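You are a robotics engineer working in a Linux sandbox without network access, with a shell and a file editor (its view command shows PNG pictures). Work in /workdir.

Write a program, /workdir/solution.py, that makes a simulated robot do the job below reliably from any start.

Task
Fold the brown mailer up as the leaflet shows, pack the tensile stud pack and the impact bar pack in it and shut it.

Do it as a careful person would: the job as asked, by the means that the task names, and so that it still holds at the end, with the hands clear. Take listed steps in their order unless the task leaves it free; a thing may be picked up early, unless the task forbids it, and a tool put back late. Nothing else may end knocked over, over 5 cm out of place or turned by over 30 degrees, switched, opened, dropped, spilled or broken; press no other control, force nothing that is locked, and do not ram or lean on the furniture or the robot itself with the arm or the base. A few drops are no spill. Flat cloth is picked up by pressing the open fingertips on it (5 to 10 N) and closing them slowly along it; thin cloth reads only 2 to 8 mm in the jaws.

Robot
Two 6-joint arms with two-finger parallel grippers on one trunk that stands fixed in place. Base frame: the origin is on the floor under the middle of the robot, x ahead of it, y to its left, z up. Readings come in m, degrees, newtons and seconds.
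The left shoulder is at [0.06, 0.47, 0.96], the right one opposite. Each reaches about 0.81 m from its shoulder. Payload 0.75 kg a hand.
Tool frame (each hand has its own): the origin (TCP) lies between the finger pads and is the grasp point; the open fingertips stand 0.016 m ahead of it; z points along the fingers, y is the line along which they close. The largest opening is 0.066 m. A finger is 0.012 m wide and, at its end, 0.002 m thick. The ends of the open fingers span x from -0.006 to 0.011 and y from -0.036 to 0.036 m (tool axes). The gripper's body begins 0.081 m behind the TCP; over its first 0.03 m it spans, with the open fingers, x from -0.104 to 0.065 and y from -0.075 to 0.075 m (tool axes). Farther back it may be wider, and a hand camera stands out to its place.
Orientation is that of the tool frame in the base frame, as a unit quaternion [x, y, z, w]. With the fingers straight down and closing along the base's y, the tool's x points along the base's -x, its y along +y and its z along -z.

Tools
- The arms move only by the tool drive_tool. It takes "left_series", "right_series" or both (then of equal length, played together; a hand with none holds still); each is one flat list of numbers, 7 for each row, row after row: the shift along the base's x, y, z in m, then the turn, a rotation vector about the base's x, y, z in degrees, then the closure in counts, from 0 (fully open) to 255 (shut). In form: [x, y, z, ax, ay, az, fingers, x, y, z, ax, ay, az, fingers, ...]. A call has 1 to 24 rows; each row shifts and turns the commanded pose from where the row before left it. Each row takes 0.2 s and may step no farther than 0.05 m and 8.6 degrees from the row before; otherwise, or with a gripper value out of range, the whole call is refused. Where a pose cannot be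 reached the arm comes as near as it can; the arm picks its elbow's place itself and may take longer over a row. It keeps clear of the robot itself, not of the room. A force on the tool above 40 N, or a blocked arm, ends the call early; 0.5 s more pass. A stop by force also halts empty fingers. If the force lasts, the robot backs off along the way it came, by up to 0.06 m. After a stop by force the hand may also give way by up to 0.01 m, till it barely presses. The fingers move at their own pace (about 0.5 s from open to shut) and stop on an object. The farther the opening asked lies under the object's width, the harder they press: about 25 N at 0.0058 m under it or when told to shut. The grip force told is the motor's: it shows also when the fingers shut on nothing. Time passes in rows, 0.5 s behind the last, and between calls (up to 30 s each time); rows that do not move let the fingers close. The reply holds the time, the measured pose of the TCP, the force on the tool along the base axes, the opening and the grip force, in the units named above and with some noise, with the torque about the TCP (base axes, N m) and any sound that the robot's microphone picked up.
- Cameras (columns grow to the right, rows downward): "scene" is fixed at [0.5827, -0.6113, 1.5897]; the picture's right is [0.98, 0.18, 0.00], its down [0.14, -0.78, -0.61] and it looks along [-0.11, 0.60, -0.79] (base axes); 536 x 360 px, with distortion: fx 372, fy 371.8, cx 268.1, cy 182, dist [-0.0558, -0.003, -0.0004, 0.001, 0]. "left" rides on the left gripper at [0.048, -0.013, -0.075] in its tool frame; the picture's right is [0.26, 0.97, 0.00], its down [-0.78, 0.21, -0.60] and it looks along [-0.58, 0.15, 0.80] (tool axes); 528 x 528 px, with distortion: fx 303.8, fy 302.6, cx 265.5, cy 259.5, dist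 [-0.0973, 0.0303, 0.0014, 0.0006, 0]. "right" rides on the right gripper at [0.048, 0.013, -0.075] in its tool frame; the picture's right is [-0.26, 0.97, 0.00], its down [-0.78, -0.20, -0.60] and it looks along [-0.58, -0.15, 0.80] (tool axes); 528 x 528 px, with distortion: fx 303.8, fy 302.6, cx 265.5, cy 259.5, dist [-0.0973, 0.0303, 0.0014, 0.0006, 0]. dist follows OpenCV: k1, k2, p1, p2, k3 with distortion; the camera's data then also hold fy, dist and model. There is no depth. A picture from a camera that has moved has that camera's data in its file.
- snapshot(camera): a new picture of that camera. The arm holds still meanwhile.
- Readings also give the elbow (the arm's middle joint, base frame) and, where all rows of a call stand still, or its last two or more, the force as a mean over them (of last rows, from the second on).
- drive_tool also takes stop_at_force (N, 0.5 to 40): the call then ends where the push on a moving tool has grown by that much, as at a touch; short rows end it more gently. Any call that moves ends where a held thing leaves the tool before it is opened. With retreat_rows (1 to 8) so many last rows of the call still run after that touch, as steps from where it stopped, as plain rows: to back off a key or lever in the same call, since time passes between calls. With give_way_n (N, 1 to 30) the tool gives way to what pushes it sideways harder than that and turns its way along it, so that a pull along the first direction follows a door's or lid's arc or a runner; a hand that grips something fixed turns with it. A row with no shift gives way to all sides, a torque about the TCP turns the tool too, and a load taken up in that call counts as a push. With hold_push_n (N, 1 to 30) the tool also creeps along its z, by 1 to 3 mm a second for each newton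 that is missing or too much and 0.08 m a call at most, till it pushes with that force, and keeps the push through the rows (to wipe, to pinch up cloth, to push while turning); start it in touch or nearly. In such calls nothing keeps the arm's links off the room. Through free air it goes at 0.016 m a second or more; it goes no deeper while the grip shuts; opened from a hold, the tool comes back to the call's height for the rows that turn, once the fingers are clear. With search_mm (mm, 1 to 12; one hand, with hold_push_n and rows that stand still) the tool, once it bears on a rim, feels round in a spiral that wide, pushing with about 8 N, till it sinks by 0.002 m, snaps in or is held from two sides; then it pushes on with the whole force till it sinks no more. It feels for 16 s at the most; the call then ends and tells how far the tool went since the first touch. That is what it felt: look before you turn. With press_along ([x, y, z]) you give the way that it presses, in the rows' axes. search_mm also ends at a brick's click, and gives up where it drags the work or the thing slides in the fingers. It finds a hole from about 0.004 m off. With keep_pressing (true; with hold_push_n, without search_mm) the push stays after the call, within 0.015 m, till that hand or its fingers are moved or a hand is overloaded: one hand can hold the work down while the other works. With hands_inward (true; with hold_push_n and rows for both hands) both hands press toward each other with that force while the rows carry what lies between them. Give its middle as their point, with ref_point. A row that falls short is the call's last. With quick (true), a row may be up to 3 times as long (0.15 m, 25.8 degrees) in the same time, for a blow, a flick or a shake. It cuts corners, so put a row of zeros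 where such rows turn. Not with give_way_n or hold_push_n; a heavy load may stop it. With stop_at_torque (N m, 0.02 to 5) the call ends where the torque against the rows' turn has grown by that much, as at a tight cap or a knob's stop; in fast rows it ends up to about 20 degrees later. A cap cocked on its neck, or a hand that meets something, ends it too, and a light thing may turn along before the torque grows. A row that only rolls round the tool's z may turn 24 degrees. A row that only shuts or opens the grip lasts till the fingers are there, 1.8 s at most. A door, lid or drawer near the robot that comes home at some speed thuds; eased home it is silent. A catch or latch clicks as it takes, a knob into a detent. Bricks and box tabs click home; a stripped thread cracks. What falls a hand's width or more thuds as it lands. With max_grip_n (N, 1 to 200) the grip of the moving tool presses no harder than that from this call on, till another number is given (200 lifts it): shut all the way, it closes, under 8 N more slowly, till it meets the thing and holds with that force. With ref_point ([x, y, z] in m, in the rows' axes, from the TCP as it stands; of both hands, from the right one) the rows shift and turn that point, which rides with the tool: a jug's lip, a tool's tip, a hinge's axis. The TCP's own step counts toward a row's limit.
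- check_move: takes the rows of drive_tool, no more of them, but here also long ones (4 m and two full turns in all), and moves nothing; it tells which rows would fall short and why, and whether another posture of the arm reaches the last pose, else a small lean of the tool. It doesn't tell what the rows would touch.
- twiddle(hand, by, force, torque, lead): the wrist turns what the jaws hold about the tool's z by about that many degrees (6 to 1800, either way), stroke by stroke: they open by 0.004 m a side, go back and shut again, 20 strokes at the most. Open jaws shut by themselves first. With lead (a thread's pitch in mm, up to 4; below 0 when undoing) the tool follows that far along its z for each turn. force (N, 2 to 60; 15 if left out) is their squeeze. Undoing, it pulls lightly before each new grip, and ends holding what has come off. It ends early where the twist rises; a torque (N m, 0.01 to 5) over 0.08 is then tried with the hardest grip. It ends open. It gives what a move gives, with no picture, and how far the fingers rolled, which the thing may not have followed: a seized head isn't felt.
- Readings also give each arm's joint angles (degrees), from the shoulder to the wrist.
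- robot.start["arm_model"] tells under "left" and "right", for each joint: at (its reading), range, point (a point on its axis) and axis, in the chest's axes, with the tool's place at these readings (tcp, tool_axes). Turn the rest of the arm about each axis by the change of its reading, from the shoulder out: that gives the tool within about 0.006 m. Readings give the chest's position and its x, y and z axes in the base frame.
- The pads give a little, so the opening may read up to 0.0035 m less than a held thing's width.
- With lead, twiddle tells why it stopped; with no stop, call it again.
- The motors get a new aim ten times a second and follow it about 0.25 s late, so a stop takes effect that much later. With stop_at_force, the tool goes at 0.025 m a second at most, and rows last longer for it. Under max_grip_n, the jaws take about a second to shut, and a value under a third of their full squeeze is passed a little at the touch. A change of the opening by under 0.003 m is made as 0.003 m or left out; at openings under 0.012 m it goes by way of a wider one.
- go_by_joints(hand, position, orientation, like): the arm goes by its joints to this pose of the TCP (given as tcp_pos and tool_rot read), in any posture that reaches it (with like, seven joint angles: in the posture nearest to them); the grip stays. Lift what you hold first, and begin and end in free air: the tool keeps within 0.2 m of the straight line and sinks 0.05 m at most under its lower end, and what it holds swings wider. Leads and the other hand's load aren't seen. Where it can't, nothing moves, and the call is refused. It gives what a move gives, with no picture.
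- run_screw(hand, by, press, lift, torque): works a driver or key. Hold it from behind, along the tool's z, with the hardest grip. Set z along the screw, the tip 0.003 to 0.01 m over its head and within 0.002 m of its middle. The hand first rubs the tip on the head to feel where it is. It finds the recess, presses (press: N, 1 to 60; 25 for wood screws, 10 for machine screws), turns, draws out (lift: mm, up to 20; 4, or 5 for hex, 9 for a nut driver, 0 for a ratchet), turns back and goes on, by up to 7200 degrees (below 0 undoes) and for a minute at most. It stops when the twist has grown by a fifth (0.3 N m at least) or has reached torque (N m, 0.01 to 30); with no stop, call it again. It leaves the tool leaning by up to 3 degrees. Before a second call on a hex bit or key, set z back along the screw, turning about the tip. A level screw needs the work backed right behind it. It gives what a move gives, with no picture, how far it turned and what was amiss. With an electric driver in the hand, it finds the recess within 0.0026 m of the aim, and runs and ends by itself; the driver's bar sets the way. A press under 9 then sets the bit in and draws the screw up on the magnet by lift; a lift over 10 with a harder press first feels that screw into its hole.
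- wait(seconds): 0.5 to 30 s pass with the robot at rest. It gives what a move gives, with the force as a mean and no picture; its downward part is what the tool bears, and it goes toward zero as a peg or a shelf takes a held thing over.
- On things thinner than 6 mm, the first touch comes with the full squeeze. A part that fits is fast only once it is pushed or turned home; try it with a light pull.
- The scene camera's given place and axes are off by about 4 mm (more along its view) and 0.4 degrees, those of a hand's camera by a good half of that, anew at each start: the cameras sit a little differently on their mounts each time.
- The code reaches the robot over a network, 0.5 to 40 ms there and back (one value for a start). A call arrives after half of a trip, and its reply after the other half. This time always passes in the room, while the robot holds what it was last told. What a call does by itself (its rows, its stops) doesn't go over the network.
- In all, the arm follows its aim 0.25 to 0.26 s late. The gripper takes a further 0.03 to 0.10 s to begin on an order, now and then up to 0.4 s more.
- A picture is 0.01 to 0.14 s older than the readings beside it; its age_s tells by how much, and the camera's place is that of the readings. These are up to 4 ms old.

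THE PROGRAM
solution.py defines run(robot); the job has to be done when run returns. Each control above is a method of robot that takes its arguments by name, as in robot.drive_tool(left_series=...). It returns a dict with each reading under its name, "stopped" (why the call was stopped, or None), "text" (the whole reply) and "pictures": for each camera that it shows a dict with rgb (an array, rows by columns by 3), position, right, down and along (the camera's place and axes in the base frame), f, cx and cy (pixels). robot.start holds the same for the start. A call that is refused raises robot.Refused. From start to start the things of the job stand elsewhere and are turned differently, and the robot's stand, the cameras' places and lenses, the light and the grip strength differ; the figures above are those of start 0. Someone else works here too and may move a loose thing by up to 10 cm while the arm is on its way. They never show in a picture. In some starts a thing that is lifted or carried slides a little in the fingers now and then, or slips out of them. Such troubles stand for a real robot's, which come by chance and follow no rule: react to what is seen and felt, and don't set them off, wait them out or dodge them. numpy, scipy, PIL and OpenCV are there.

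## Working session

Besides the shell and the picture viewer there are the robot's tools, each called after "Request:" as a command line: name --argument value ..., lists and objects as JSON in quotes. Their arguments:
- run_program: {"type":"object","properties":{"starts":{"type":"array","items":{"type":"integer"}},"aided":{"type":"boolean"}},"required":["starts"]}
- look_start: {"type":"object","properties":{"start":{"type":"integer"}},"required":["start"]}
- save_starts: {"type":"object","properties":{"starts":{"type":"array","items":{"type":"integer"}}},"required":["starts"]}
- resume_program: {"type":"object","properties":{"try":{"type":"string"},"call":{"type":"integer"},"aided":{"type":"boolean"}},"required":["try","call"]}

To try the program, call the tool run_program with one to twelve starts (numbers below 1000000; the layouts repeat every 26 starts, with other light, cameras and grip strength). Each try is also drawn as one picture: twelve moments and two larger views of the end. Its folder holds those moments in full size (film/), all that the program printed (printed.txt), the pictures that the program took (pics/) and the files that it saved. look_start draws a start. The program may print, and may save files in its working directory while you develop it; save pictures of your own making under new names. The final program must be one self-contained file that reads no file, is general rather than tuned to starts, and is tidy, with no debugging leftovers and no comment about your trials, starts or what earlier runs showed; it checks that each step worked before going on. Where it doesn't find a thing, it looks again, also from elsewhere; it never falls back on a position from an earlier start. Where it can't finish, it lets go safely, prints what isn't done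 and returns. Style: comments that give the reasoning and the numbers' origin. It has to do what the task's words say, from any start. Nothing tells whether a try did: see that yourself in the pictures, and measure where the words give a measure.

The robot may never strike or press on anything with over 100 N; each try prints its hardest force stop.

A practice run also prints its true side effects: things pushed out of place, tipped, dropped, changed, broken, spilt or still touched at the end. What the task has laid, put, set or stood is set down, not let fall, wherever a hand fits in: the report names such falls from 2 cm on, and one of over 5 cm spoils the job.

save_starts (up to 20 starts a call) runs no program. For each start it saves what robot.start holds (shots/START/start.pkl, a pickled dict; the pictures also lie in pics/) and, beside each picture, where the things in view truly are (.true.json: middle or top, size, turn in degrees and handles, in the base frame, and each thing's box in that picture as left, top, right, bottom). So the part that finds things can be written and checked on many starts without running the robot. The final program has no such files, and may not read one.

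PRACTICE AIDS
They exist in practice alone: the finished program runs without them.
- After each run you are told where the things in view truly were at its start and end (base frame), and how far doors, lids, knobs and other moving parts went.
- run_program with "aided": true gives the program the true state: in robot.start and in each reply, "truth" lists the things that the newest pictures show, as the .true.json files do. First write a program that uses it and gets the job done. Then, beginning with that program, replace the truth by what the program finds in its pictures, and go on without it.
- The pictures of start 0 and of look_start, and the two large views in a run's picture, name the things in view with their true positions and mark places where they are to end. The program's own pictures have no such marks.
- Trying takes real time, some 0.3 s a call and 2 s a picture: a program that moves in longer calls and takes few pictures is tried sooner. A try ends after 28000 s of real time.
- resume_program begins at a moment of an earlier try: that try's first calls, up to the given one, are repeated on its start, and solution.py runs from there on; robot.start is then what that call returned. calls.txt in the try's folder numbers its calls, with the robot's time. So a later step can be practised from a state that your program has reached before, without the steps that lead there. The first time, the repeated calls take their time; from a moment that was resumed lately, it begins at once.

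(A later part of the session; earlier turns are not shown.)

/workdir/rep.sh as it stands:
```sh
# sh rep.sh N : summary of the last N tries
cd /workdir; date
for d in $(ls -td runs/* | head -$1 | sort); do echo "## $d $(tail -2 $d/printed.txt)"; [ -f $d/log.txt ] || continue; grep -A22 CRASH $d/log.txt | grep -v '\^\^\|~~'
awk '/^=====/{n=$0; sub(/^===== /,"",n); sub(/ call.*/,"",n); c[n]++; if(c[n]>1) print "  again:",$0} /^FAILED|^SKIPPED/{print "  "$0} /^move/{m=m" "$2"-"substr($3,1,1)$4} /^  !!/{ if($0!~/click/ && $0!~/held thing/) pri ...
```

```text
start 169: the program ran to its end; ended at 1690 s after 854 calls; force stops 0; side effects: none; picture: runs/112_start169/film.png
truly, at the start (base frame, m): brown mailer middle [0.283, 0.095, 0.741], turned -68.0 degrees; tensile stud pack middle [0.502, -0.128, 0.756], turned 26.0 degrees; brown mailer inside top [0.287, 0.097, 0.743], turned -68.0 degrees; impact bar pack middle [0.545, -0.214, 0.756], turned 26.0 degrees; brown mailer back wall middle [0.367, 0.129, 0.741], turned to -0.0 degrees (shut 90.0, open 0.0); brown mailer right back ear middle [0.412, 0.015, 0.741], turned to 0.0 degrees (shut 90.0, open 0.0); brown mailer lid middle [0.45, 0.162, 0.741], turned to -0.0 degrees (shut 90.0, open 0.0); brown mailer right outer wall middle [0.331, -0.024, 0.741], turned to 0.0 degrees (shut 90.0, open 0.0); brown mailer left back ear middle [0.32, 0.242, 0.741], turned to 0.0 degrees (shut 90.0, open 0.0); brown mailer front wall middle [0.199, 0.061, 0.741], turned to 0.0 degrees (shut 90.0, open 0.0); brown mailer left outer wall middle [0.235, 0.214, 0.741], turned to 0.0 degrees (shut 90.0, open 0.0); brown mailer right wall top middle [0.343, -0.054, 0.741], turned to 0.0 degrees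 (shut 90.0, open 0.0); brown mailer right lid wing middle [0.492, 0.062, 0.741], turned to 0.0 degrees (shut 90.0, open 0.0); brown mailer left lid wing middle [0.411, 0.264, 0.741], turned to 0.0 degrees (shut 90.0, open 0.0); brown mailer left wall top middle [0.223, 0.244, 0.741], turned to 0.0 degrees (shut 90.0, open 0.0); brown mailer right front ear middle [0.245, -0.052, 0.741], turned to -0.0 degrees (shut 90.0, open 0.0)
truly, at the end (base frame, m): brown mailer left wall top middle [0.346, 0.144, 0.801], turned to 80.4 degrees (shut 90.0, open 0.0); brown mailer left outer wall middle [0.346, 0.147, 0.771], turned to 89.6 degrees (shut 90.0, open 0.0); brown mailer left lid wing middle [0.348, 0.136, 0.776], turned to 89.0 degrees (shut 90.0, open 0.0); brown mailer left inner wall middle [0.347, 0.14, 0.773], turned to 98.8 degrees (shut 90.0, open 0.0); brown mailer lid middle [0.364, 0.05, 0.798], turned to 91.1 degrees (shut 90.0, open 0.0); brown mailer right wall top middle [0.382, -0.043, 0.801], turned to 80.4 degrees (shut 90.0, open 0.0); brown mailer back wall middle [0.424, 0.062, 0.771], turned to 91.1 degrees (shut 90.0, open 0.0); brown mailer front wall middle [0.303, 0.039, 0.771], turned to 89.3 degrees (shut 90.0, open 0.0); brown mailer right outer wall middle [0.382, -0.046, 0.771], turned to 89.6 degrees (shut 90.0, open 0.0); brown mailer right inner wall middle [0.381, -0.039, 0.773], turned to 98.8 degrees (shut 90.0, open 0.0); mailer leaflet middle [0.63, 0.436, 0.873], turned -42.0 degrees; dispatch board middle [0.553, -0.155, 0.744], turned 27.0 degrees
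truly, parts that move: brown mailer back wall turns from 90 (shut) to 0 (open) degrees: -0 at the start, -0 to 147 on the way, 91.1 at the end; brown mailer right back ear turns from 90 (shut) to 0 (open) degrees: 0 at the start, -27.9 to 150.5 on the way, 89.6 at the end; brown mailer lid turns from 90 (shut) to 0 (open) degrees: -0 at the start, -43.8 to 91.1 on the way, 91.1 at the end; brown mailer right outer wall turns from 90 (shut) to 0 (open) degrees: 0 at the start, 0 to 90.4 on the way, 89.6 at the end; brown mailer left back ear turns from 90 (shut) to 0 (open) degrees: 0 at the start, -27.9 to 155.8 on the way, 89.6 at the end; brown mailer front wall turns from 90 (shut) to 0 (open) degrees: 0 at the start, 0 to 143.7 on the way, 89.3 at the end; brown mailer left outer wall turns from 90 (shut) to 0 (open) degrees: 0 at the start, 0 to 90.5 on the way, 89.6 at the end; brown mailer right wall top turns from 90 (shut) to 0 (open) degrees: 0 at the start, 0 to 98.1 on the way, 80.4 at the end
The mailer is folded, packed and shut.

start 170: the program ran to its end; ended at 1628 s after 841 calls; force stops 0; side effects: none; picture: runs/112_start170/film.png
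truly, at the start (base frame, m): brown mailer middle [0.352, 0.089, 0.741], turned -40.0 degrees; tensile stud pack middle [0.612, -0.082, 0.756], turned 30.0 degrees; brown mailer inside top [0.355, 0.092, 0.743], turned -40.0 degrees; impact bar pack middle [0.661, -0.165, 0.756], turned 30.0 degrees; brown mailer back wall middle [0.41, 0.159, 0.741], turned to -0.0 degrees (shut 90.0, open 0.0); brown mailer left back ear middle [0.315, 0.236, 0.741], turned to 0.0 degrees (shut 90.0, open 0.0); brown mailer lid middle [0.467, 0.228, 0.741], turned to -0.0 degrees (shut 90.0, open 0.0); brown mailer left lid wing middle [0.384, 0.298, 0.741], turned to 0.0 degrees (shut 90.0, open 0.0); brown mailer left outer wall middle [0.254, 0.171, 0.741], turned to 0.0 degrees (shut 90.0, open 0.0); brown mailer left wall top middle [0.228, 0.192, 0.741], turned to 0.0 degrees (shut 90.0, open 0.0); brown mailer left inner wall middle [0.203, 0.212, 0.741], turned to 0.0 degrees (shut 90.0, open 0.0); brown mailer right back ear middle [0.503, 0.08, 0.741], turned to 0.0 degrees (shut 90.0, open 0.0); brown mailer tuck flap middle [0.522, 0.294, 0.741], turned to -0.0 degrees (shut 90.0, open 0.0); brown mailer right lid wing middle [0.552, 0.159, 0.741], turned to 0.0 degrees (shut 90.0, open 0.0); brown mailer front wall middle [0.294, 0.019, 0.741], turned to 0.0 degrees (shut 90.0, open 0.0); brown mailer left front ear middle [0.201, 0.098, 0.741], turned to -0.0 degrees (shut 90.0, open 0.0)
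truly, at the end (base frame, m): brown mailer left wall top middle [0.366, 0.16, 0.801], turned to 80.5 degrees (shut 90.0, open 0.0); brown mailer left outer wall middle [0.366, 0.163, 0.771], turned to 89.6 degrees (shut 90.0, open 0.0); brown mailer left lid wing middle [0.367, 0.152, 0.776], turned to 89.0 degrees (shut 90.0, open 0.0); brown mailer left inner wall middle [0.367, 0.156, 0.773], turned to 98.7 degrees (shut 90.0, open 0.0); brown mailer lid middle [0.375, 0.065, 0.798], turned to 90.9 degrees (shut 90.0, open 0.0); brown mailer front wall middle [0.313, 0.06, 0.771], turned to 89.1 degrees (shut 90.0, open 0.0); brown mailer right wall top middle [0.382, -0.03, 0.801], turned to 80.5 degrees (shut 90.0, open 0.0); brown mailer back wall middle [0.435, 0.07, 0.771], turned to 91.3 degrees (shut 90.0, open 0.0); brown mailer right outer wall middle [0.383, -0.033, 0.771], turned to 89.6 degrees (shut 90.0, open 0.0); brown mailer right inner wall middle [0.382, -0.026, 0.773], turned to 98.7 degrees (shut 90.0, open 0.0); brown mailer right lid wing middle [0.381, -0.022, 0.776], turned to 89.0 degrees (shut 90.0, open 0.0); mailer leaflet middle [0.631, 0.461, 0.873], turned -48.0 degrees; dispatch board middle [0.636, -0.123, 0.744], turned 30.0 degrees
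truly, parts that move: brown mailer back wall turns from 90 (shut) to 0 (open) degrees: -0 at the start, -0 to 147.1 on the way, 91.3 at the end; brown mailer left back ear turns from 90 (shut) to 0 (open) degrees: 0 at the start, -27.9 to 154.6 on the way, 89.6 at the end; brown mailer lid turns from 90 (shut) to 0 (open) degrees: -0 at the start, -39.4 to 90.9 on the way, 90.9 at the end; brown mailer left lid wing turns from 90 (shut) to 0 (open) degrees: 0 at the start, -0.7 to 93.1 on the way, 89 at the end; brown mailer left outer wall turns from 90 (shut) to 0 (open) degrees: 0 at the start, 0 to 90.5 on the way, 89.6 at the end; brown mailer left wall top turns from 90 (shut) to 0 (open) degrees: 0 at the start, -1.4 to 98.2 on the way, 80.5 at the end; brown mailer left inner wall turns from 90 (shut) to 0 (open) degrees: 0 at the start, -0.1 to 108.9 on the way, 98.7 at the end; brown mailer right back ear turns from 90 (shut) to 0 (open) degrees: 0 at the start, -27.9 to 150.2 on the way, 89.6 at the end
The mailer is folded, packed and shut.

start 171: the program ran to its end; ended at 1520 s after 740 calls; force stops 0; side effects: none; picture: runs/112_start171/film.png
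truly, at the start (base frame, m): brown mailer middle [0.338, 0.052, 0.741], turned -27.0 degrees; tensile stud pack middle [0.546, -0.194, 0.756], turned 70.0 degrees; brown mailer inside top [0.339, 0.055, 0.743], turned -27.0 degrees; impact bar pack middle [0.636, -0.227, 0.756], turned 70.0 degrees; brown mailer back wall middle [0.379, 0.133, 0.741], turned to -0.0 degrees (shut 90.0, open 0.0); brown mailer left back ear middle [0.269, 0.187, 0.741], turned to 0.0 degrees (shut 90.0, open 0.0); brown mailer left outer wall middle [0.223, 0.109, 0.741], turned to 0.0 degrees (shut 90.0, open 0.0); brown mailer lid middle [0.419, 0.213, 0.741], turned to -0.0 degrees (shut 90.0, open 0.0); brown mailer left wall top middle [0.194, 0.124, 0.741], turned to 0.0 degrees (shut 90.0, open 0.0); brown mailer left lid wing middle [0.322, 0.263, 0.741], turned to 0.0 degrees (shut 90.0, open 0.0); brown mailer right front ear middle [0.407, -0.083, 0.741], turned to -0.0 degrees (shut 90.0, open 0.0); brown mailer front wall middle [0.297, -0.029, 0.741], turned to 0.0 degrees (shut 90.0, open 0.0); brown mailer right back ear middle [0.487, 0.077, 0.741], turned to 0.0 degrees (shut 90.0, open 0.0); brown mailer right outer wall middle [0.452, -0.006, 0.741], turned to 0.0 degrees (shut 90.0, open 0.0); brown mailer left inner wall middle [0.165, 0.138, 0.741], turned to 0.0 degrees (shut 90.0, open 0.0); brown mailer left front ear middle [0.188, 0.026, 0.741], turned to -0.0 degrees (shut 90.0, open 0.0)
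truly, at the end (base frame, m): brown mailer left wall top middle [0.365, 0.126, 0.801], turned to 80.3 degrees (shut 90.0, open 0.0); brown mailer left outer wall middle [0.365, 0.129, 0.771], turned to 89.6 degrees (shut 90.0, open 0.0); brown mailer left lid wing middle [0.366, 0.118, 0.776], turned to 89.0 degrees (shut 90.0, open 0.0); brown mailer left inner wall middle [0.366, 0.122, 0.773], turned to 98.9 degrees (shut 90.0, open 0.0); brown mailer right wall top middle [0.386, -0.064, 0.801], turned to 82.3 degrees (shut 90.0, open 0.0); brown mailer right outer wall middle [0.386, -0.067, 0.771], turned to 89.6 degrees (shut 90.0, open 0.0); brown mailer right lid wing middle [0.385, -0.056, 0.776], turned to 88.9 degrees (shut 90.0, open 0.0); brown mailer right inner wall middle [0.385, -0.06, 0.772], turned to 96.9 degrees (shut 90.0, open 0.0); brown mailer lid middle [0.376, 0.031, 0.798], turned to 90.9 degrees (shut 90.0, open 0.0); mailer leaflet middle [0.637, 0.391, 0.873], turned -55.0 degrees; brown mailer front wall middle [0.314, 0.024, 0.771], turned to 89.1 degrees (shut 90.0, open 0.0); brown mailer tuck flap middle [0.317, 0.025, 0.77], turned to 88.6 degrees (shut 90.0, open 0.0); brown mailer back wall middle [0.436, 0.038, 0.771], turned to 91.3 degrees (shut 90.0, open 0.0); dispatch board middle [0.591, -0.211, 0.744], turned 70.0 degrees
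truly, parts that move: brown mailer back wall turns from 90 (shut) to 0 (open) degrees: -0 at the start, -0 to 146.1 on the way, 91.3 at the end; brown mailer left back ear turns from 90 (shut) to 0 (open) degrees: 0 at the start, -26.9 to 154.8 on the way, 89.6 at the end; brown mailer left outer wall turns from 90 (shut) to 0 (open) degrees: 0 at the start, 0 to 90.5 on the way, 89.6 at the end; brown mailer lid turns from 90 (shut) to 0 (open) degrees: -0 at the start, -37.4 to 90.9 on the way, 90.9 at the end; brown mailer left wall top turns from 90 (shut) to 0 (open) degrees: 0 at the start, -2.2 to 98.2 on the way, 80.3 at the end; brown mailer left lid wing turns from 90 (shut) to 0 (open) degrees: 0 at the start, 0 to 92.1 on the way, 89 at the end; brown mailer right front ear turns from 90 (shut) to 0 (open) degrees: -0 at the start, -14.7 to 155.1 on the way, 89.5 at the end; brown mailer front wall turns from 90 (shut) to 0 (open) degrees: 0 at the start, 0 to 142 on the way, 89.1 at the end
The mailer is folded, packed and shut.

start 172: the program ran to its end; ended at 1614 s after 862 calls; force stops 0; side effects: none; picture: runs/112_start172/film.png
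truly, at the start (base frame, m): brown mailer middle [0.27, 0.146, 0.741], turned -34.0 degrees; tensile stud pack middle [0.482, -0.089, 0.756], turned 135.0 degrees; brown mailer inside top [0.272, 0.15, 0.743], turned -34.0 degrees; impact bar pack middle [0.55, -0.02, 0.756], turned 135.0 degrees; brown mailer back wall middle [0.321, 0.222, 0.741], turned to -0.0 degrees (shut 90.0, open 0.0); brown mailer lid middle [0.371, 0.296, 0.741], turned to -0.0 degrees (shut 90.0, open 0.0); brown mailer right back ear middle [0.421, 0.152, 0.741], turned to 0.0 degrees (shut 90.0, open 0.0); brown mailer right lid wing middle [0.462, 0.236, 0.741], turned to 0.0 degrees (shut 90.0, open 0.0); brown mailer left back ear middle [0.219, 0.289, 0.741], turned to 0.0 degrees (shut 90.0, open 0.0); brown mailer left lid wing middle [0.282, 0.358, 0.741], turned to 0.0 degrees (shut 90.0, open 0.0); brown mailer tuck flap middle [0.419, 0.366, 0.741], turned to -0.0 degrees (shut 90.0, open 0.0); brown mailer right outer wall middle [0.376, 0.074, 0.741], turned to 0.0 degrees (shut 90.0, open 0.0); brown mailer right wall top middle [0.403, 0.056, 0.741], turned to 0.0 degrees (shut 90.0, open 0.0); brown mailer left outer wall middle [0.164, 0.218, 0.741], turned to 0.0 degrees (shut 90.0, open 0.0); brown mailer front wall middle [0.219, 0.071, 0.741], turned to 0.0 degrees (shut 90.0, open 0.0); brown mailer right inner wall middle [0.43, 0.038, 0.741], turned to 0.0 degrees (shut 90.0, open 0.0)
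truly, at the end (base frame, m): brown mailer left wall top middle [0.359, 0.143, 0.801], turned to 80.0 degrees (shut 90.0, open 0.0); brown mailer left outer wall middle [0.359, 0.146, 0.771], turned to 89.6 degrees (shut 90.0, open 0.0); brown mailer left lid wing middle [0.36, 0.135, 0.776], turned to 89.0 degrees (shut 90.0, open 0.0); brown mailer left inner wall middle [0.36, 0.139, 0.773], turned to 99.2 degrees (shut 90.0, open 0.0); brown mailer lid middle [0.37, 0.048, 0.798], turned to 90.9 degrees (shut 90.0, open 0.0); brown mailer right wall top middle [0.379, -0.046, 0.801], turned to 80.6 degrees (shut 90.0, open 0.0); brown mailer front wall middle [0.308, 0.042, 0.771], turned to 89.1 degrees (shut 90.0, open 0.0); brown mailer tuck flap middle [0.311, 0.042, 0.77], turned to 88.7 degrees (shut 90.0, open 0.0); brown mailer right outer wall middle [0.379, -0.05, 0.771], turned to 89.6 degrees (shut 90.0, open 0.0); brown mailer right inner wall middle [0.379, -0.043, 0.773], turned to 98.6 degrees (shut 90.0, open 0.0); brown mailer back wall middle [0.43, 0.055, 0.771], turned to 91.3 degrees (shut 90.0, open 0.0); mailer leaflet middle [0.582, 0.542, 0.873], turned -27.0 degrees; dispatch board middle [0.546, -0.069, 0.744], turned 143.0 degrees
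truly, parts that move: brown mailer back wall turns from 90 (shut) to 0 (open) degrees: -0 at the start, -0 to 148.4 on the way, 91.3 at the end; brown mailer lid turns from 90 (shut) to 0 (open) degrees: -0 at the start, -45.2 to 90.9 on the way, 90.9 at the end; brown mailer right back ear turns from 90 (shut) to 0 (open) degrees: 0 at the start, -34.9 to 151 on the way, 89.6 at the end; brown mailer right lid wing turns from 90 (shut) to 0 (open) degrees: 0 at the start, -4.7 to 90.8 on the way, 89 at the end; brown mailer left back ear turns from 90 (shut) to 0 (open) degrees: 0 at the start, -34.9 to 151.9 on the way, 89.6 at the end; brown mailer left lid wing turns from 90 (shut) to 0 (open) degrees: 0 at the start, -29.6 to 92.2 on the way, 89 at the end; brown mailer tuck flap turns from 90 (shut) to 0 (open) degrees: -0 at the start, -0 to 122.6 on the way, 88.7 at the end; brown mailer right outer wall turns from 90 (shut) to 0 (open) degrees: 0 at the start, 0 to 90.4 on the way, 89.6 at the end
The mailer is folded, packed and shut.

start 173: the program ran to its end; ended at 1622 s after 804 calls; force stops 0; side effects: none; picture: runs/112_start173/film.png
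truly, at the start (base frame, m): brown mailer middle [0.334, 0.153, 0.741], turned -71.0 degrees; tensile stud pack middle [0.645, -0.115, 0.756], turned -127.0 degrees; brown mailer inside top [0.338, 0.154, 0.743], turned -71.0 degrees; impact bar pack middle [0.569, -0.056, 0.756], turned -128.0 degrees; brown mailer back wall middle [0.42, 0.182, 0.741], turned to -0.0 degrees (shut 90.0, open 0.0); brown mailer left back ear middle [0.379, 0.298, 0.741], turned to 0.0 degrees (shut 90.0, open 0.0); brown mailer left outer wall middle [0.292, 0.274, 0.741], turned to 0.0 degrees (shut 90.0, open 0.0); brown mailer left wall top middle [0.281, 0.305, 0.741], turned to 0.0 degrees (shut 90.0, open 0.0); brown mailer lid middle [0.505, 0.212, 0.741], turned to -0.0 degrees (shut 90.0, open 0.0); brown mailer front wall middle [0.248, 0.123, 0.741], turned to 0.0 degrees (shut 90.0, open 0.0); brown mailer left lid wing middle [0.47, 0.315, 0.741], turned to 0.0 degrees (shut 90.0, open 0.0); brown mailer left front ear middle [0.209, 0.239, 0.741], turned to -0.0 degrees (shut 90.0, open 0.0); brown mailer left inner wall middle [0.271, 0.335, 0.741], turned to 0.0 degrees (shut 90.0, open 0.0); brown mailer right back ear middle [0.459, 0.066, 0.741], turned to 0.0 degrees (shut 90.0, open 0.0); brown mailer right outer wall middle [0.376, 0.032, 0.741], turned to 0.0 degrees (shut 90.0, open 0.0); brown mailer right lid wing middle [0.541, 0.109, 0.741], turned to 0.0 degrees (shut 90.0, open 0.0)
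truly, at the end (base frame, m): brown mailer left wall top middle [0.353, 0.166, 0.801], turned to 80.2 degrees (shut 90.0, open 0.0); brown mailer left outer wall middle [0.353, 0.169, 0.771], turned to 89.6 degrees (shut 90.0, open 0.0); brown mailer left lid wing middle [0.354, 0.158, 0.776], turned to 89.0 degrees (shut 90.0, open 0.0); brown mailer left inner wall middle [0.354, 0.162, 0.773], turned to 99.0 degrees (shut 90.0, open 0.0); brown mailer lid middle [0.364, 0.071, 0.798], turned to 90.9 degrees (shut 90.0, open 0.0); brown mailer front wall middle [0.302, 0.065, 0.771], turned to 89.1 degrees (shut 90.0, open 0.0); brown mailer back wall middle [0.424, 0.078, 0.771], turned to 91.3 degrees (shut 90.0, open 0.0); brown mailer right wall top middle [0.373, -0.023, 0.801], turned to 80.5 degrees (shut 90.0, open 0.0); brown mailer right outer wall middle [0.374, -0.027, 0.771], turned to 89.6 degrees (shut 90.0, open 0.0); brown mailer right inner wall middle [0.373, -0.02, 0.773], turned to 98.7 degrees (shut 90.0, open 0.0); mailer leaflet middle [0.666, 0.475, 0.873], turned -61.0 degrees; dispatch board middle [0.607, -0.086, 0.744], turned -128.0 degrees
truly, parts that move: brown mailer back wall turns from 90 (shut) to 0 (open) degrees: -0 at the start, -0 to 147.1 on the way, 91.3 at the end; brown mailer left back ear turns from 90 (shut) to 0 (open) degrees: 0 at the start, -28 to 154.3 on the way, 89.6 at the end; brown mailer left outer wall turns from 90 (shut) to 0 (open) degrees: 0 at the start, 0 to 90.5 on the way, 89.6 at the end; brown mailer left wall top turns from 90 (shut) to 0 (open) degrees: 0 at the start, 0 to 98.2 on the way, 80.2 at the end; brown mailer lid turns from 90 (shut) to 0 (open) degrees: -0 at the start, -43.8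 to 90.9 on the way, 90.9 at the end; brown mailer front wall turns from 90 (shut) to 0 (open) degrees: 0 at the start, 0 to 144.2 on the way, 89.1 at the end; brown mailer left lid wing turns from 90 (shut) to 0 (open) degrees: 0 at the start, -0.8 to 91.8 on the way, 89 at the end; brown mailer left front ear turns from 90 (shut) to 0 (open) degrees: -0 at the start, -21.1 to 157 on the way, 89.5 at the end
The mailer is folded, packed and shut.

start 174: the program ran to its end; ended at 1272 s after 734 calls; force stops 0; side effects: none; picture: runs/112_start174/film.png
truly, at the start (base frame, m): brown mailer middle [0.246, 0.156, 0.741], turned -45.0 degrees; tensile stud pack middle [0.561, -0.071, 0.756], turned -127.0 degrees; brown mailer inside top [0.249, 0.159, 0.743], turned -45.0 degrees; impact bar pack middle [0.484, -0.013, 0.756], turned -127.0 degrees; mailer leaflet middle [0.574, 0.489, 0.873], turned -33.0 degrees; brown mailer tuck flap middle [0.434, 0.345, 0.741], turned to -0.0 degrees (shut 90.0, open 0.0); brown mailer right inner wall middle [0.383, 0.02, 0.741], turned to 0.0 degrees (shut 90.0, open 0.0); brown mailer right front ear middle [0.27, 0.006, 0.741], turned to -0.0 degrees (shut 90.0, open 0.0); brown mailer right wall top middle [0.36, 0.043, 0.741], turned to 0.0 degrees (shut 90.0, open 0.0); brown mailer right outer wall middle [0.337, 0.066, 0.741], turned to 0.0 degrees (shut 90.0, open 0.0); brown mailer lid middle [0.373, 0.284, 0.741], turned to -0.0 degrees (shut 90.0, open 0.0); dispatch board middle [0.523, -0.042, 0.744], turned -127.0 degrees; brown mailer left lid wing middle [0.297, 0.362, 0.741], turned to 0.0 degrees (shut 90.0, open 0.0); brown mailer right lid wing middle [0.451, 0.208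, 0.741], turned to 0.0 degrees (shut 90.0, open 0.0); brown mailer right back ear middle [0.396, 0.134, 0.741], turned to 0.0 degrees (shut 90.0, open 0.0); brown mailer front wall middle [0.182, 0.091, 0.741], turned to 0.0 degrees (shut 90.0, open 0.0)
truly, at the end (base frame, m): brown mailer middle [0.257, 0.17, 0.742], turned -55.0 degrees; tensile stud pack middle [0.605, -0.236, 0.748], turned -120.0 degrees; brown mailer inside top [0.261, 0.172, 0.743], turned -55.0 degrees; impact bar pack middle [0.529, -0.204, 0.748], turned 180.0 degrees; brown mailer right inner wall middle [0.369, 0.012, 0.742], turned to -0.0 degrees (shut 90.0, open 0.0); dispatch board middle [0.525, -0.042, 0.744], turned -127.0 degrees; brown mailer right wall top middle [0.35, 0.039, 0.742], turned to 0.2 degrees (shut 90.0, open 0.0); brown mailer right front ear middle [0.255, 0.019, 0.746], turned to -0.0 degrees (shut 90.0, open 0.0); brown mailer right outer wall middle [0.331, 0.066, 0.741], turned to -0.0 degrees (shut 90.0, open 0.0); brown mailer right back ear middle [0.401, 0.122, 0.742], turned to 0.0 degrees (shut 90.0, open 0.0); brown mailer left lid wing middle [0.343, 0.364, 0.742], turned to 0.0 degrees (shut 90.0, open 0.0); brown mailer lid middle [0.405, 0.274, 0.741], turned to 0.0 degrees (shut 90.0, open 0.0); mailer leaflet middle [0.574, 0.489, 0.873], turned -33.0 degrees; brown mailer left back ear middle [0.26, 0.322, 0.742], turned to 0.0 degrees (shut 90.0, open 0.0); brown mailer tuck flap middle [0.475, 0.324, 0.741], turned to -0.0 degrees (shut 90.0, open 0.0); brown mailer back wall middle [0.332, 0.223, 0.742], turned to -0.0 degrees (shut 90.0, open 0.0)
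truly, parts that move: brown mailer tuck flap turns from 90 (shut) to 0 (open) degrees: -0 at the start, -0 to -0 on the way, -0 at the end; brown mailer right inner wall turns from 90 (shut) to 0 (open) degrees: 0 at the start, 0 to 0 on the way, -0 at the end; brown mailer right front ear turns from 90 (shut) to 0 (open) degrees: -0 at the start, -0 to -0 on the way, -0 at the end; brown mailer right wall top turns from 90 (shut) to 0 (open) degrees: 0 at the start, 0 to 0.2 on the way, 0.2 at the end; brown mailer right outer wall turns from 90 (shut) to 0 (open) degrees: 0 at the start, 0 to 0 on the way, -0 at the end; brown mailer lid turns from 90 (shut) to 0 (open) degrees: -0 at the start, -0 to -0 on the way, 0 at the end; brown mailer left lid wing turns from 90 (shut) to 0 (open) degrees: 0 at the start, 0 to 0 on the way, 0 at the end; brown mailer right lid wing turns from 90 (shut) to 0 (open) degrees: 0 at the start, 0 to 0 on the way, 0 at the end
Stopped: there is no room for the left hand. Not done: raise the back wall; raise the front wall; fold the right ears in; fold the left ears in; roll the right wall in; roll the left wall in; pack the tensile stud pack; pack the impact bar pack; fold the wings in; tuck the flap in; shut the lid.

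start 175: the program ran to its end; ended at 1587 s after 782 calls; force stops 0; side effects: none; picture: runs/112_start175/film.png
truly, at the start (base frame, m): brown mailer middle [0.299, 0.062, 0.741], turned -43.0 degrees; tensile stud pack middle [0.626, -0.254, 0.756], turned -167.0 degrees; brown mailer inside top [0.302, 0.065, 0.743], turned -43.0 degrees; impact bar pack middle [0.604, -0.16, 0.756], turned -167.0 degrees; brown mailer back wall middle [0.361, 0.129, 0.741], turned to -0.0 degrees (shut 90.0, open 0.0); brown mailer left back ear middle [0.271, 0.211, 0.741], turned to 0.0 degrees (shut 90.0, open 0.0); brown mailer lid middle [0.422, 0.194, 0.741], turned to -0.0 degrees (shut 90.0, open 0.0); brown mailer left outer wall middle [0.206, 0.149, 0.741], turned to 0.0 degrees (shut 90.0, open 0.0); brown mailer right back ear middle [0.45, 0.045, 0.741], turned to 0.0 degrees (shut 90.0, open 0.0); brown mailer left lid wing middle [0.343, 0.269, 0.741], turned to 0.0 degrees (shut 90.0, open 0.0); brown mailer left wall top middle [0.181, 0.171, 0.741], turned to 0.0 degrees (shut 90.0, open 0.0); brown mailer front wall middle [0.238, -0.005, 0.741], turned to 0.0 degrees (shut 90.0, open 0.0); brown mailer right outer wall middle [0.393, -0.025, 0.741], turned to 0.0 degrees (shut 90.0, open 0.0); brown mailer right lid wing middle [0.503, 0.121, 0.741], turned to 0.0 degrees (shut 90.0, open 0.0); brown mailer left inner wall middle [0.158, 0.193, 0.741], turned to 0.0 degrees (shut 90.0, open 0.0); brown mailer right wall top middle [0.417, -0.047, 0.741], turned to 0.0 degrees (shut 90.0, open 0.0)
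truly, at the end (base frame, m): brown mailer left wall top middle [0.362, 0.151, 0.801], turned to 80.1 degrees (shut 90.0, open 0.0); brown mailer left outer wall middle [0.361, 0.154, 0.771], turned to 89.6 degrees (shut 90.0, open 0.0); brown mailer left lid wing middle [0.362, 0.143, 0.776], turned to 89.0 degrees (shut 90.0, open 0.0); brown mailer left inner wall middle [0.362, 0.147, 0.773], turned to 99.1 degrees (shut 90.0, open 0.0); brown mailer lid middle [0.371, 0.056, 0.798], turned to 91.0 degrees (shut 90.0, open 0.0); brown mailer right wall top middle [0.379, -0.039, 0.801], turned to 84.1 degrees (shut 90.0, open 0.0); brown mailer front wall middle [0.309, 0.05, 0.771], turned to 89.2 degrees (shut 90.0, open 0.0); brown mailer back wall middle [0.431, 0.062, 0.771], turned to 91.2 degrees (shut 90.0, open 0.0); brown mailer right outer wall middle [0.379, -0.042, 0.771], turned to 89.6 degrees (shut 90.0, open 0.0); brown mailer right inner wall middle [0.379, -0.035, 0.772], turned to 95.2 degrees (shut 90.0, open 0.0); mailer leaflet middle [0.681, 0.393, 0.873], turned -59.0 degrees; dispatch board middle [0.615, -0.207, 0.744], turned -167.0 degrees
truly, parts that move: brown mailer back wall turns from 90 (shut) to 0 (open) degrees: -0 at the start, -0 to 146.8 on the way, 91.2 at the end; brown mailer left back ear turns from 90 (shut) to 0 (open) degrees: 0 at the start, -27.9 to 153.1 on the way, 89.6 at the end; brown mailer lid turns from 90 (shut) to 0 (open) degrees: -0 at the start, -44.5 to 91 on the way, 91 at the end; brown mailer left outer wall turns from 90 (shut) to 0 (open) degrees: 0 at the start, 0 to 90.4 on the way, 89.6 at the end; brown mailer right back ear turns from 90 (shut) to 0 (open) degrees: 0 at the start, -27.9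 to 149.9 on the way, 89.6 at the end; brown mailer left lid wing turns from 90 (shut) to 0 (open) degrees: 0 at the start, 0 to 92.1 on the way, 89 at the end; brown mailer left wall top turns from 90 (shut) to 0 (open) degrees: 0 at the start, 0 to 80.1 on the way, 80.1 at the end; brown mailer front wall turns from 90 (shut) to 0 (open) degrees: 0 at the start, 0 to 140.9 on the way, 89.2 at the end
The mailer is folded, packed and shut.

start 176: the program ran to its end; ended at 1702 s after 825 calls; force stops 0; side effects: none; picture: runs/112_start176/film.png
truly, at the start (base frame, m): brown mailer middle [0.328, 0.115, 0.741], turned -16.0 degrees; tensile stud pack middle [0.526, -0.177, 0.756], turned 137.0 degrees; brown mailer inside top [0.329, 0.119, 0.743], turned -16.0 degrees; impact bar pack middle [0.591, -0.106, 0.756], turned 137.0 degrees; brown mailer back wall middle [0.352, 0.203, 0.741], turned to -0.0 degrees (shut 90.0, open 0.0); brown mailer front wall middle [0.304, 0.027, 0.741], turned to 0.0 degrees (shut 90.0, open 0.0); brown mailer right outer wall middle [0.451, 0.081, 0.741], turned to 0.0 degrees (shut 90.0, open 0.0); brown mailer left outer wall middle [0.205, 0.149, 0.741], turned to 0.0 degrees (shut 90.0, open 0.0); brown mailer right back ear middle [0.47, 0.169, 0.741], turned to 0.0 degrees (shut 90.0, open 0.0); brown mailer left back ear middle [0.234, 0.234, 0.741], turned to 0.0 degrees (shut 90.0, open 0.0); brown mailer right front ear middle [0.422, -0.004, 0.741], turned to -0.0 degrees (shut 90.0, open 0.0); brown mailer right wall top middle [0.483, 0.072, 0.741], turned to 0.0 degrees (shut 90.0, open 0.0); brown mailer left front ear middle [0.186, 0.061, 0.741], turned to -0.0 degrees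 (shut 90.0, open 0.0); brown mailer left wall top middle [0.173, 0.158, 0.741], turned to 0.0 degrees (shut 90.0, open 0.0); brown mailer lid middle [0.376, 0.289, 0.741], turned to -0.0 degrees (shut 90.0, open 0.0); brown mailer right inner wall middle [0.514, 0.063, 0.741], turned to 0.0 degrees (shut 90.0, open 0.0)
truly, at the end (base frame, m): brown mailer left wall top middle [0.36, 0.161, 0.801], turned to 80.0 degrees (shut 90.0, open 0.0); brown mailer left outer wall middle [0.36, 0.164, 0.771], turned to 89.6 degrees (shut 90.0, open 0.0); brown mailer left lid wing middle [0.361, 0.153, 0.776], turned to 88.9 degrees (shut 90.0, open 0.0); brown mailer left inner wall middle [0.361, 0.157, 0.773], turned to 99.2 degrees (shut 90.0, open 0.0); brown mailer lid middle [0.363, 0.066, 0.798], turned to 91.0 degrees (shut 90.0, open 0.0); brown mailer front wall middle [0.301, 0.064, 0.771], turned to 89.2 degrees (shut 90.0, open 0.0); brown mailer tuck flap middle [0.304, 0.064, 0.77], turned to 88.6 degrees (shut 90.0, open 0.0); brown mailer right wall top middle [0.366, -0.03, 0.801], turned to 80.3 degrees (shut 90.0, open 0.0); brown mailer back wall middle [0.424, 0.067, 0.771], turned to 91.2 degrees (shut 90.0, open 0.0); brown mailer right outer wall middle [0.366, -0.033, 0.771], turned to 89.6 degrees (shut 90.0, open 0.0); brown mailer right inner wall middle [0.366, -0.026, 0.773], turned to 98.9 degrees (shut 90.0, open 0.0); mailer leaflet middle [0.637, 0.464, 0.873], turned -32.0 degrees; dispatch board middle [0.559, -0.142, 0.744], turned 137.0 degrees
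truly, parts that move: brown mailer back wall turns from 90 (shut) to 0 (open) degrees: -0 at the start, -0 to 145.7 on the way, 91.2 at the end; brown mailer front wall turns from 90 (shut) to 0 (open) degrees: 0 at the start, 0 to 143.7 on the way, 89.2 at the end; brown mailer right outer wall turns from 90 (shut) to 0 (open) degrees: 0 at the start, 0 to 90.4 on the way, 89.6 at the end; brown mailer left outer wall turns from 90 (shut) to 0 (open) degrees: 0 at the start, 0 to 90.5 on the way, 89.6 at the end; brown mailer right back ear turns from 90 (shut) to 0 (open) degrees: 0 at the start, -9.5 to 150.7 on the way, 89.6 at the end; brown mailer left back ear turns from 90 (shut) to 0 (open) degrees: 0 at the start, -25.1 to 153.5 on the way, 89.6 at the end; brown mailer right front ear turns from 90 (shut) to 0 (open) degrees: -0 at the start, -20.3 to 154.4 on the way, 89.5 at the end; brown mailer right wall top turns from 90 (shut) to 0 (open) degrees: 0 at the start, 0 to 98.2 on the way, 80.3 at the end
The mailer is folded, packed and shut.

start 177: the program ran to its end; ended at 1636 s after 787 calls; force stops 0; side effects: none; picture: runs/112_start177/film.png
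truly, at the start (base frame, m): brown mailer middle [0.369, 0.101, 0.741], turned -62.0 degrees; tensile stud pack middle [0.674, -0.163, 0.756], turned -142.0 degrees; brown mailer inside top [0.373, 0.103, 0.743], turned -62.0 degrees; impact bar pack middle [0.615, -0.087, 0.756], turned -142.0 degrees; brown mailer front wall middle [0.289, 0.058, 0.741], turned to 0.0 degrees (shut 90.0, open 0.0); brown mailer left outer wall middle [0.309, 0.214, 0.741], turned to 0.0 degrees (shut 90.0, open 0.0); brown mailer left front ear middle [0.233, 0.167, 0.741], turned to -0.0 degrees (shut 90.0, open 0.0); brown mailer left wall top middle [0.294, 0.243, 0.741], turned to 0.0 degrees (shut 90.0, open 0.0); brown mailer back wall middle [0.45, 0.144, 0.741], turned to -0.0 degrees (shut 90.0, open 0.0); brown mailer left back ear middle [0.391, 0.251, 0.741], turned to 0.0 degrees (shut 90.0, open 0.0); brown mailer left inner wall middle [0.279, 0.271, 0.741], turned to 0.0 degrees (shut 90.0, open 0.0); brown mailer right outer wall middle [0.43, -0.012, 0.741], turned to 0.0 degrees (shut 90.0, open 0.0); brown mailer right front ear middle [0.348, -0.049, 0.741], turned to -0.0 degrees (shut 90.0, open 0.0); brown mailer right back ear middle [0.506, 0.035, 0.741], turned to 0.0 degrees (shut 90.0, open 0.0); brown mailer right wall top middle [0.445, -0.041, 0.741], turned to 0.0 degrees (shut 90.0, open 0.0); brown mailer lid middle [0.529, 0.186, 0.741], turned to -0.0 degrees (shut 90.0, open 0.0)
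truly, at the end (base frame, m): brown mailer left wall top middle [0.368, 0.123, 0.801], turned to 80.0 degrees (shut 90.0, open 0.0); brown mailer left outer wall middle [0.368, 0.127, 0.771], turned to 89.6 degrees (shut 90.0, open 0.0); brown mailer left lid wing middle [0.369, 0.116, 0.776], turned to 89.0 degrees (shut 90.0, open 0.0); brown mailer left inner wall middle [0.368, 0.12, 0.773], turned to 99.2 degrees (shut 90.0, open 0.0); brown mailer right wall top middle [0.39, -0.066, 0.801], turned to 80.2 degrees (shut 90.0, open 0.0); brown mailer right outer wall middle [0.391, -0.069, 0.771], turned to 89.6 degrees (shut 90.0, open 0.0); brown mailer right inner wall middle [0.39, -0.062, 0.773], turned to 99.1 degrees (shut 90.0, open 0.0); brown mailer right lid wing middle [0.389, -0.058, 0.776], turned to 89.0 degrees (shut 90.0, open 0.0); brown mailer lid middle [0.379, 0.029, 0.798], turned to 91.0 degrees (shut 90.0, open 0.0); brown mailer front wall middle [0.318, 0.022, 0.771], turned to 89.1 degrees (shut 90.0, open 0.0); brown mailer back wall middle [0.44, 0.036, 0.771], turned to 91.3 degrees (shut 90.0, open 0.0); mailer leaflet middle [0.644, 0.439, 0.873], turned -39.0 degrees; dispatch board middle [0.645, -0.125, 0.744], turned -142.0 degrees
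truly, parts that move: brown mailer front wall turns from 90 (shut) to 0 (open) degrees: 0 at the start, 0 to 145 on the way, 89.1 at the end; brown mailer left outer wall turns from 90 (shut) to 0 (open) degrees: 0 at the start, 0 to 90.5 on the way, 89.6 at the end; brown mailer left front ear turns from 90 (shut) to 0 (open) degrees: -0 at the start, -22.6 to 156.4 on the way, 89.5 at the end; brown mailer left wall top turns from 90 (shut) to 0 (open) degrees: 0 at the start, -1.1 to 98.2 on the way, 80 at the end; brown mailer back wall turns from 90 (shut) to 0 (open) degrees: -0 at the start, -0 to 144.9 on the way, 91.3 at the end; brown mailer left back ear turns from 90 (shut) to 0 (open) degrees: 0 at the start, -24 to 153.7 on the way, 89.6 at the end; brown mailer left inner wall turns from 90 (shut) to 0 (open) degrees: 0 at the start, -0.1 to 108.9 on the way, 99.2 at the end; brown mailer right outer wall turns from 90 (shut) to 0 (open) degrees: 0 at the start, 0 to 90.4 on the way, 89.6 at the end
The mailer is folded, packed and shut.
```

```bash
cd /workdir && sh rep.sh 12
```

```text
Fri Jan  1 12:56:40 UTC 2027
## runs/112_start166 The mailer is folded, packed and shut.
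  !! 24 None left hand out of reach, approached as far as the arm can: row 17 (row 17: the arm would meet the robot's body; short by 0.002 m and 4.0 d
  FAILED 248 the lid stays flat ['action:3542', 'raise_back:1987', 'repeat_until:54', 'need:37']
  again: ===== raise the back wall call 258 t 462
  FAILED 351 the lid stays flat ['action:3542', 'raise_back:1987', 'repeat_until:54', 'need:37']
  again: ===== raise the back wall call 361 t 646
  !! 592 None left hand out of reach, approached as far as the arm can: row 6 (row 6: the arm would meet the robot's body; short by 0.009 m and 5.0 de
  FAILED 592 a row fell short: the arm would meet the robot's body ['action:3542', 'fold_ears:2142', 'arrive:1057', 'follow:1012', 'move:1005', 'move:666', 'drive:595', 'after_shortfall:642']
  !! 594 None left hand out of reach, approached as far as the arm can: row 3 (row 3: the arm would meet the robot's body; short by 0.003 m and 0.0 de
  !! 598 None left hand out of reach, approached as far as the arm can: row 3 (row 3: the arm would meet the robot's body; short by 0.014 m and 0.0 de
  again: ===== fold the left ears in call 607 t 1182
  moves: in-t32 aside-i29 in-i4 in-t29 in-i4
  look 978 box [365.7  41.6 -83.9] front=89 back=91 lid=92 tuck=86 lfe=90 lbe=90 low=90 lwt=80 liw=99 lw=87 rfe=90 rbe=90 row=90 rwt=81 riw=99 rw=87
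      TRUE [364.  44.] -84.0 tilt 0 front wall=89 right front ear=90 back wall=91 lid=91 left back ear=90 left lid wing=89 left front ear=90 left outer wall=90 right back ear=90 right outer wall=90 right lid wing=89 left wall top=80 tuck flap=88 left inner wall=99 right wall top=80 right inner wall=99
## runs/112_start167 The mailer is folded, packed and shut.
  FAILED 643 the impact bar pack is not where it was seen ['action:3542', 'fetch:3149', 'carry:2817']
  again: ===== pack the impact bar pack call 653 t 1268
  moves: aside-i22 in-i19 nudge-t49 aside-t2 in-t37 in-t47 in-i15 aside-i22 in-i8
  look 827 box [395.3  61.6 -83.8] front=88 back=91 lid=92 tuck=89 lfe=90 lbe=90 low=88 lwt=80 liw=99 lw=87 rfe=90 rbe=90 row=89 rwt=81 riw=99 rw=86
      TRUE [393.  62.] -84.0 tilt 0 left outer wall=90 back wall=91 left back ear=90 left wall top=80 front wall=89 left front ear=90 left inner wall=99 lid=91 left lid wing=89 right outer wall=90 right back ear=90 right front ear=90 right inner wall=99 tuck flap=89 right lid wing=89 right wall top=80
## runs/112_start168 The mailer is folded, packed and shut.
  moves: in-i9 aside-t4 in-t29 in-t24 in-i7
  look 709 box [369.2  62.6 -84.4] front=88 back=90 lid=92 tuck=89 lfe=90 lbe=90 low=88 lwt=80 liw=99 lw=88 rfe=90 rbe=90 row=88 rwt=81 riw=99 rw=86
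      TRUE [369.  64.] -84.0 tilt 0 back wall=91 right back ear=90 lid=91 right outer wall=90 right lid wing=89 left back ear=90 right wall top=80 front wall=89 left outer wall=90 left lid wing=89 right inner wall=99 right front ear=90 tuck flap=89 left inner wall=99 left front ear=90 left wall top=80
## runs/112_start169 The mailer is folded, packed and shut.
  moves: in-i9 aside-t1 in-t32 in-t23 in-i7
  look 851 box [366.8  52.7 -79.1] front=89 back=91 lid=92 tuck=89 lfe=90 lbe=90 low=88 lwt=80 liw=99 lw=88 rfe=90 rbe=90 row=89 rwt=80 riw=99 rw=85
      TRUE [364.  50.] -79.0 tilt 0 back wall=91 right back ear=90 lid=91 right outer wall=90 left back ear=90 front wall=89 left outer wall=90 right wall top=80 right lid wing=89 left lid wing=89 left wall top=80 right front ear=90 left inner wall=99 right inner wall=99 left front ear=90 tuck flap=88
## runs/112_start170 The mailer is folded, packed and shut.
  moves: aside-i4 in-i9 aside-t3 in-t43 in-t37 in-i7
  look 837 box [370.8  63.8 -85.5] front=89 back=91 lid=92 tuck=89 lfe=90 lbe=90 low=88 lwt=80 liw=99 lw=89 rfe=90 rbe=90 row=89 rwt=80 riw=99 rw=88
      TRUE [374.  65.] -85.0 tilt 0 back wall=91 left back ear=90 lid=91 left lid wing=89 left outer wall=90 left wall top=80 left inner wall=99 right back ear=90 tuck flap=89 right lid wing=89 front wall=89 left front ear=90 right front ear=90 right outer wall=90 right wall top=80 right inner wall=99
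## runs/112_start171 The mailer is folded, packed and shut.
  moves: in-t28 in-i12 in-t24 in-i13
  look 736 box [368.8  29.3 -83.8] front=89 back=90 lid=92 tuck=89 lfe=90 lbe=90 low=88 lwt=80 liw=99 lw=87 rfe=90 rbe=90 row=90 rwt=81 riw=99 rw=88
      TRUE [375.  31.] -84.0 tilt 0 back wall=91 left back ear=90 left outer wall=90 lid=91 right front ear=90 left wall top=80 left lid wing=89 front wall=89 right back ear=90 right outer wall=90 left inner wall=99 left front ear=90 tuck flap=89 right lid wing=89 right wall top=82 right inner wall=97
## runs/112_start172 The mailer is folded, packed and shut.
  moves: aside-t3 aside-t0 in-t39 nudge-i41 aside-i5 in-i14 in-t35 in-i12
  look 859 box [371.   48.9 -84. ] front=89 back=91 lid=91 tuck=89 lfe=90 lbe=90 low=89 lwt=80 liw=99 lw=87 rfe=90 rbe=90 row=89 rwt=81 riw=99 rw=85
      TRUE [369.  48.] -84.0 tilt 0 back wall=91 lid=91 right back ear=90 right lid wing=89 left back ear=90 left lid wing=89 tuck flap=89 right outer wall=90 right wall top=81 left outer wall=90 front wall=89 right inner wall=99 left inner wall=99 left front ear=90 right front ear=90 left wall top=80
## runs/112_start173 The mailer is folded, packed and shut.
  moves: aside-i4 in-i17 aside-t9 in-t31 in-t39 in-i16
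  look 801 box [364.8  69.4 -84. ] front=89 back=90 lid=93 tuck=89 lfe=90 lbe=90 low=89 lwt=80 liw=99 lw=87 rfe=90 rbe=90 row=89 rwt=80 riw=99 rw=89
      TRUE [363.  71.] -84.0 tilt 0 back wall=91 left back ear=90 left outer wall=90 left wall top=80 lid=91 front wall=89 left lid wing=89 left front ear=90 left inner wall=99 right back ear=90 right outer wall=90 right lid wing=89 tuck flap=89 right inner wall=99 right front ear=90 right wall top=80
## runs/112_start174 Stopped: there is no room for the left hand. Not done: raise the back wall; raise the front wall; fold the right ears in; fold the left ears in; roll the right wall in; roll the left wall in; pack the tensile stud pack; pack the impact bar pack; fold the wings in; tuck the flap in; shut the lid.
  FAILED 223 the front wall stays flat ['action:3542', 'loosen_front:2085', 'repeat_until:54', 'need:37']
  again: ===== loosen the front wall call 233 t 395
  FAILED 402 there is no room for the left hand ['action:3542', 'raise_back:1975', 'plan:1001', 'need:37']
  again: ===== raise the back wall call 509 t 880
  FAILED 509 there is no room for the left hand ['action:3542', 'raise_back:1975', 'plan:1001', 'need:37']
  again: ===== raise the back wall call 616 t 1069
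  FAILED 616 there is no room for the left hand ['action:3542', 'raise_back:1975', 'plan:1001', 'need:37']
  again: ===== raise the back wall call 720 t 1256
  FAILED 720 there is no room for the left hand ['action:3542', 'raise_back:1975', 'plan:1001', 'need:37']
  moves: aside-i14 in-i2 aside-t3 in-t29
  look 730 box [256.1 174.7 -54.5] front=9
      TRUE [257. 170.] -55.0 tilt 0 front wall=9
## runs/112_start175 The mailer is folded, packed and shut.
  moves: in-t30 aside-i1 in-i7 in-t33 in-i6
  look 779 box [373.6  57.4 -84.4] front=89 back=90 lid=92 tuck=89 lfe=90 lbe=90 low=89 lwt=80 liw=99 lw=87 rfe=90 rbe=90 row=89 rwt=81 riw=99 rw=90
      TRUE [370.  56.] -85.0 tilt 0 back wall=91 left back ear=90 lid=91 left outer wall=90 left lid wing=89 right back ear=90 left wall top=80 front wall=89 right outer wall=90 right lid wing=89 left inner wall=99 right wall top=84 tuck flap=89 right front ear=90 right inner wall=95 left front ear=90
## runs/112_start176 The mailer is folded, packed and shut.
  again: ===== shut the lid call 791 t 1596
  again: ===== shut the lid call 806 t 1643
  moves: in-t38 nudge-i12 nudge-i7 aside-i6 in-i7 in-t33 in-i16
  look 821 box [364.2  67.1 -87.8] front=89 back=90 lid=92 tuck=89 lfe=90 lbe=90 low=89 lwt=80 liw=99 lw=88 rfe=90 rbe=90 row=89 rwt=80 riw=99 rw=88
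      TRUE [363.  66.] -88.0 tilt 0 back wall=91 front wall=89 right outer wall=90 left outer wall=90 right back ear=90 left back ear=90 right front ear=90 right wall top=80 left front ear=90 left wall top=80 lid=91 right inner wall=99 left lid wing=89 tuck flap=89 right lid wing=89 left inner wall=99
## runs/112_start177 The mailer is folded, packed and shut.
  moves: aside-i4 in-i10 aside-t11 in-t33 in-t32 in-i13
  look 783 box [375.5  26.6 -83.4] front=89 back=91 lid=92 tuck=89 lfe=90 lbe=90 low=88 lwt=80 liw=99 lw=87 rfe=90 rbe=90 row=89 rwt=81 riw=99 rw=87
      TRUE [379.  29.] -83.0 tilt 0 left outer wall=90 front wall=89 left front ear=90 left wall top=80 back wall=91 left back ear=90 left inner wall=99 right outer wall=90 right front ear=90 right back ear=90 lid=91 right wall top=80 left lid wing=89 right inner wall=99 tuck flap=89 right lid wing=89
```

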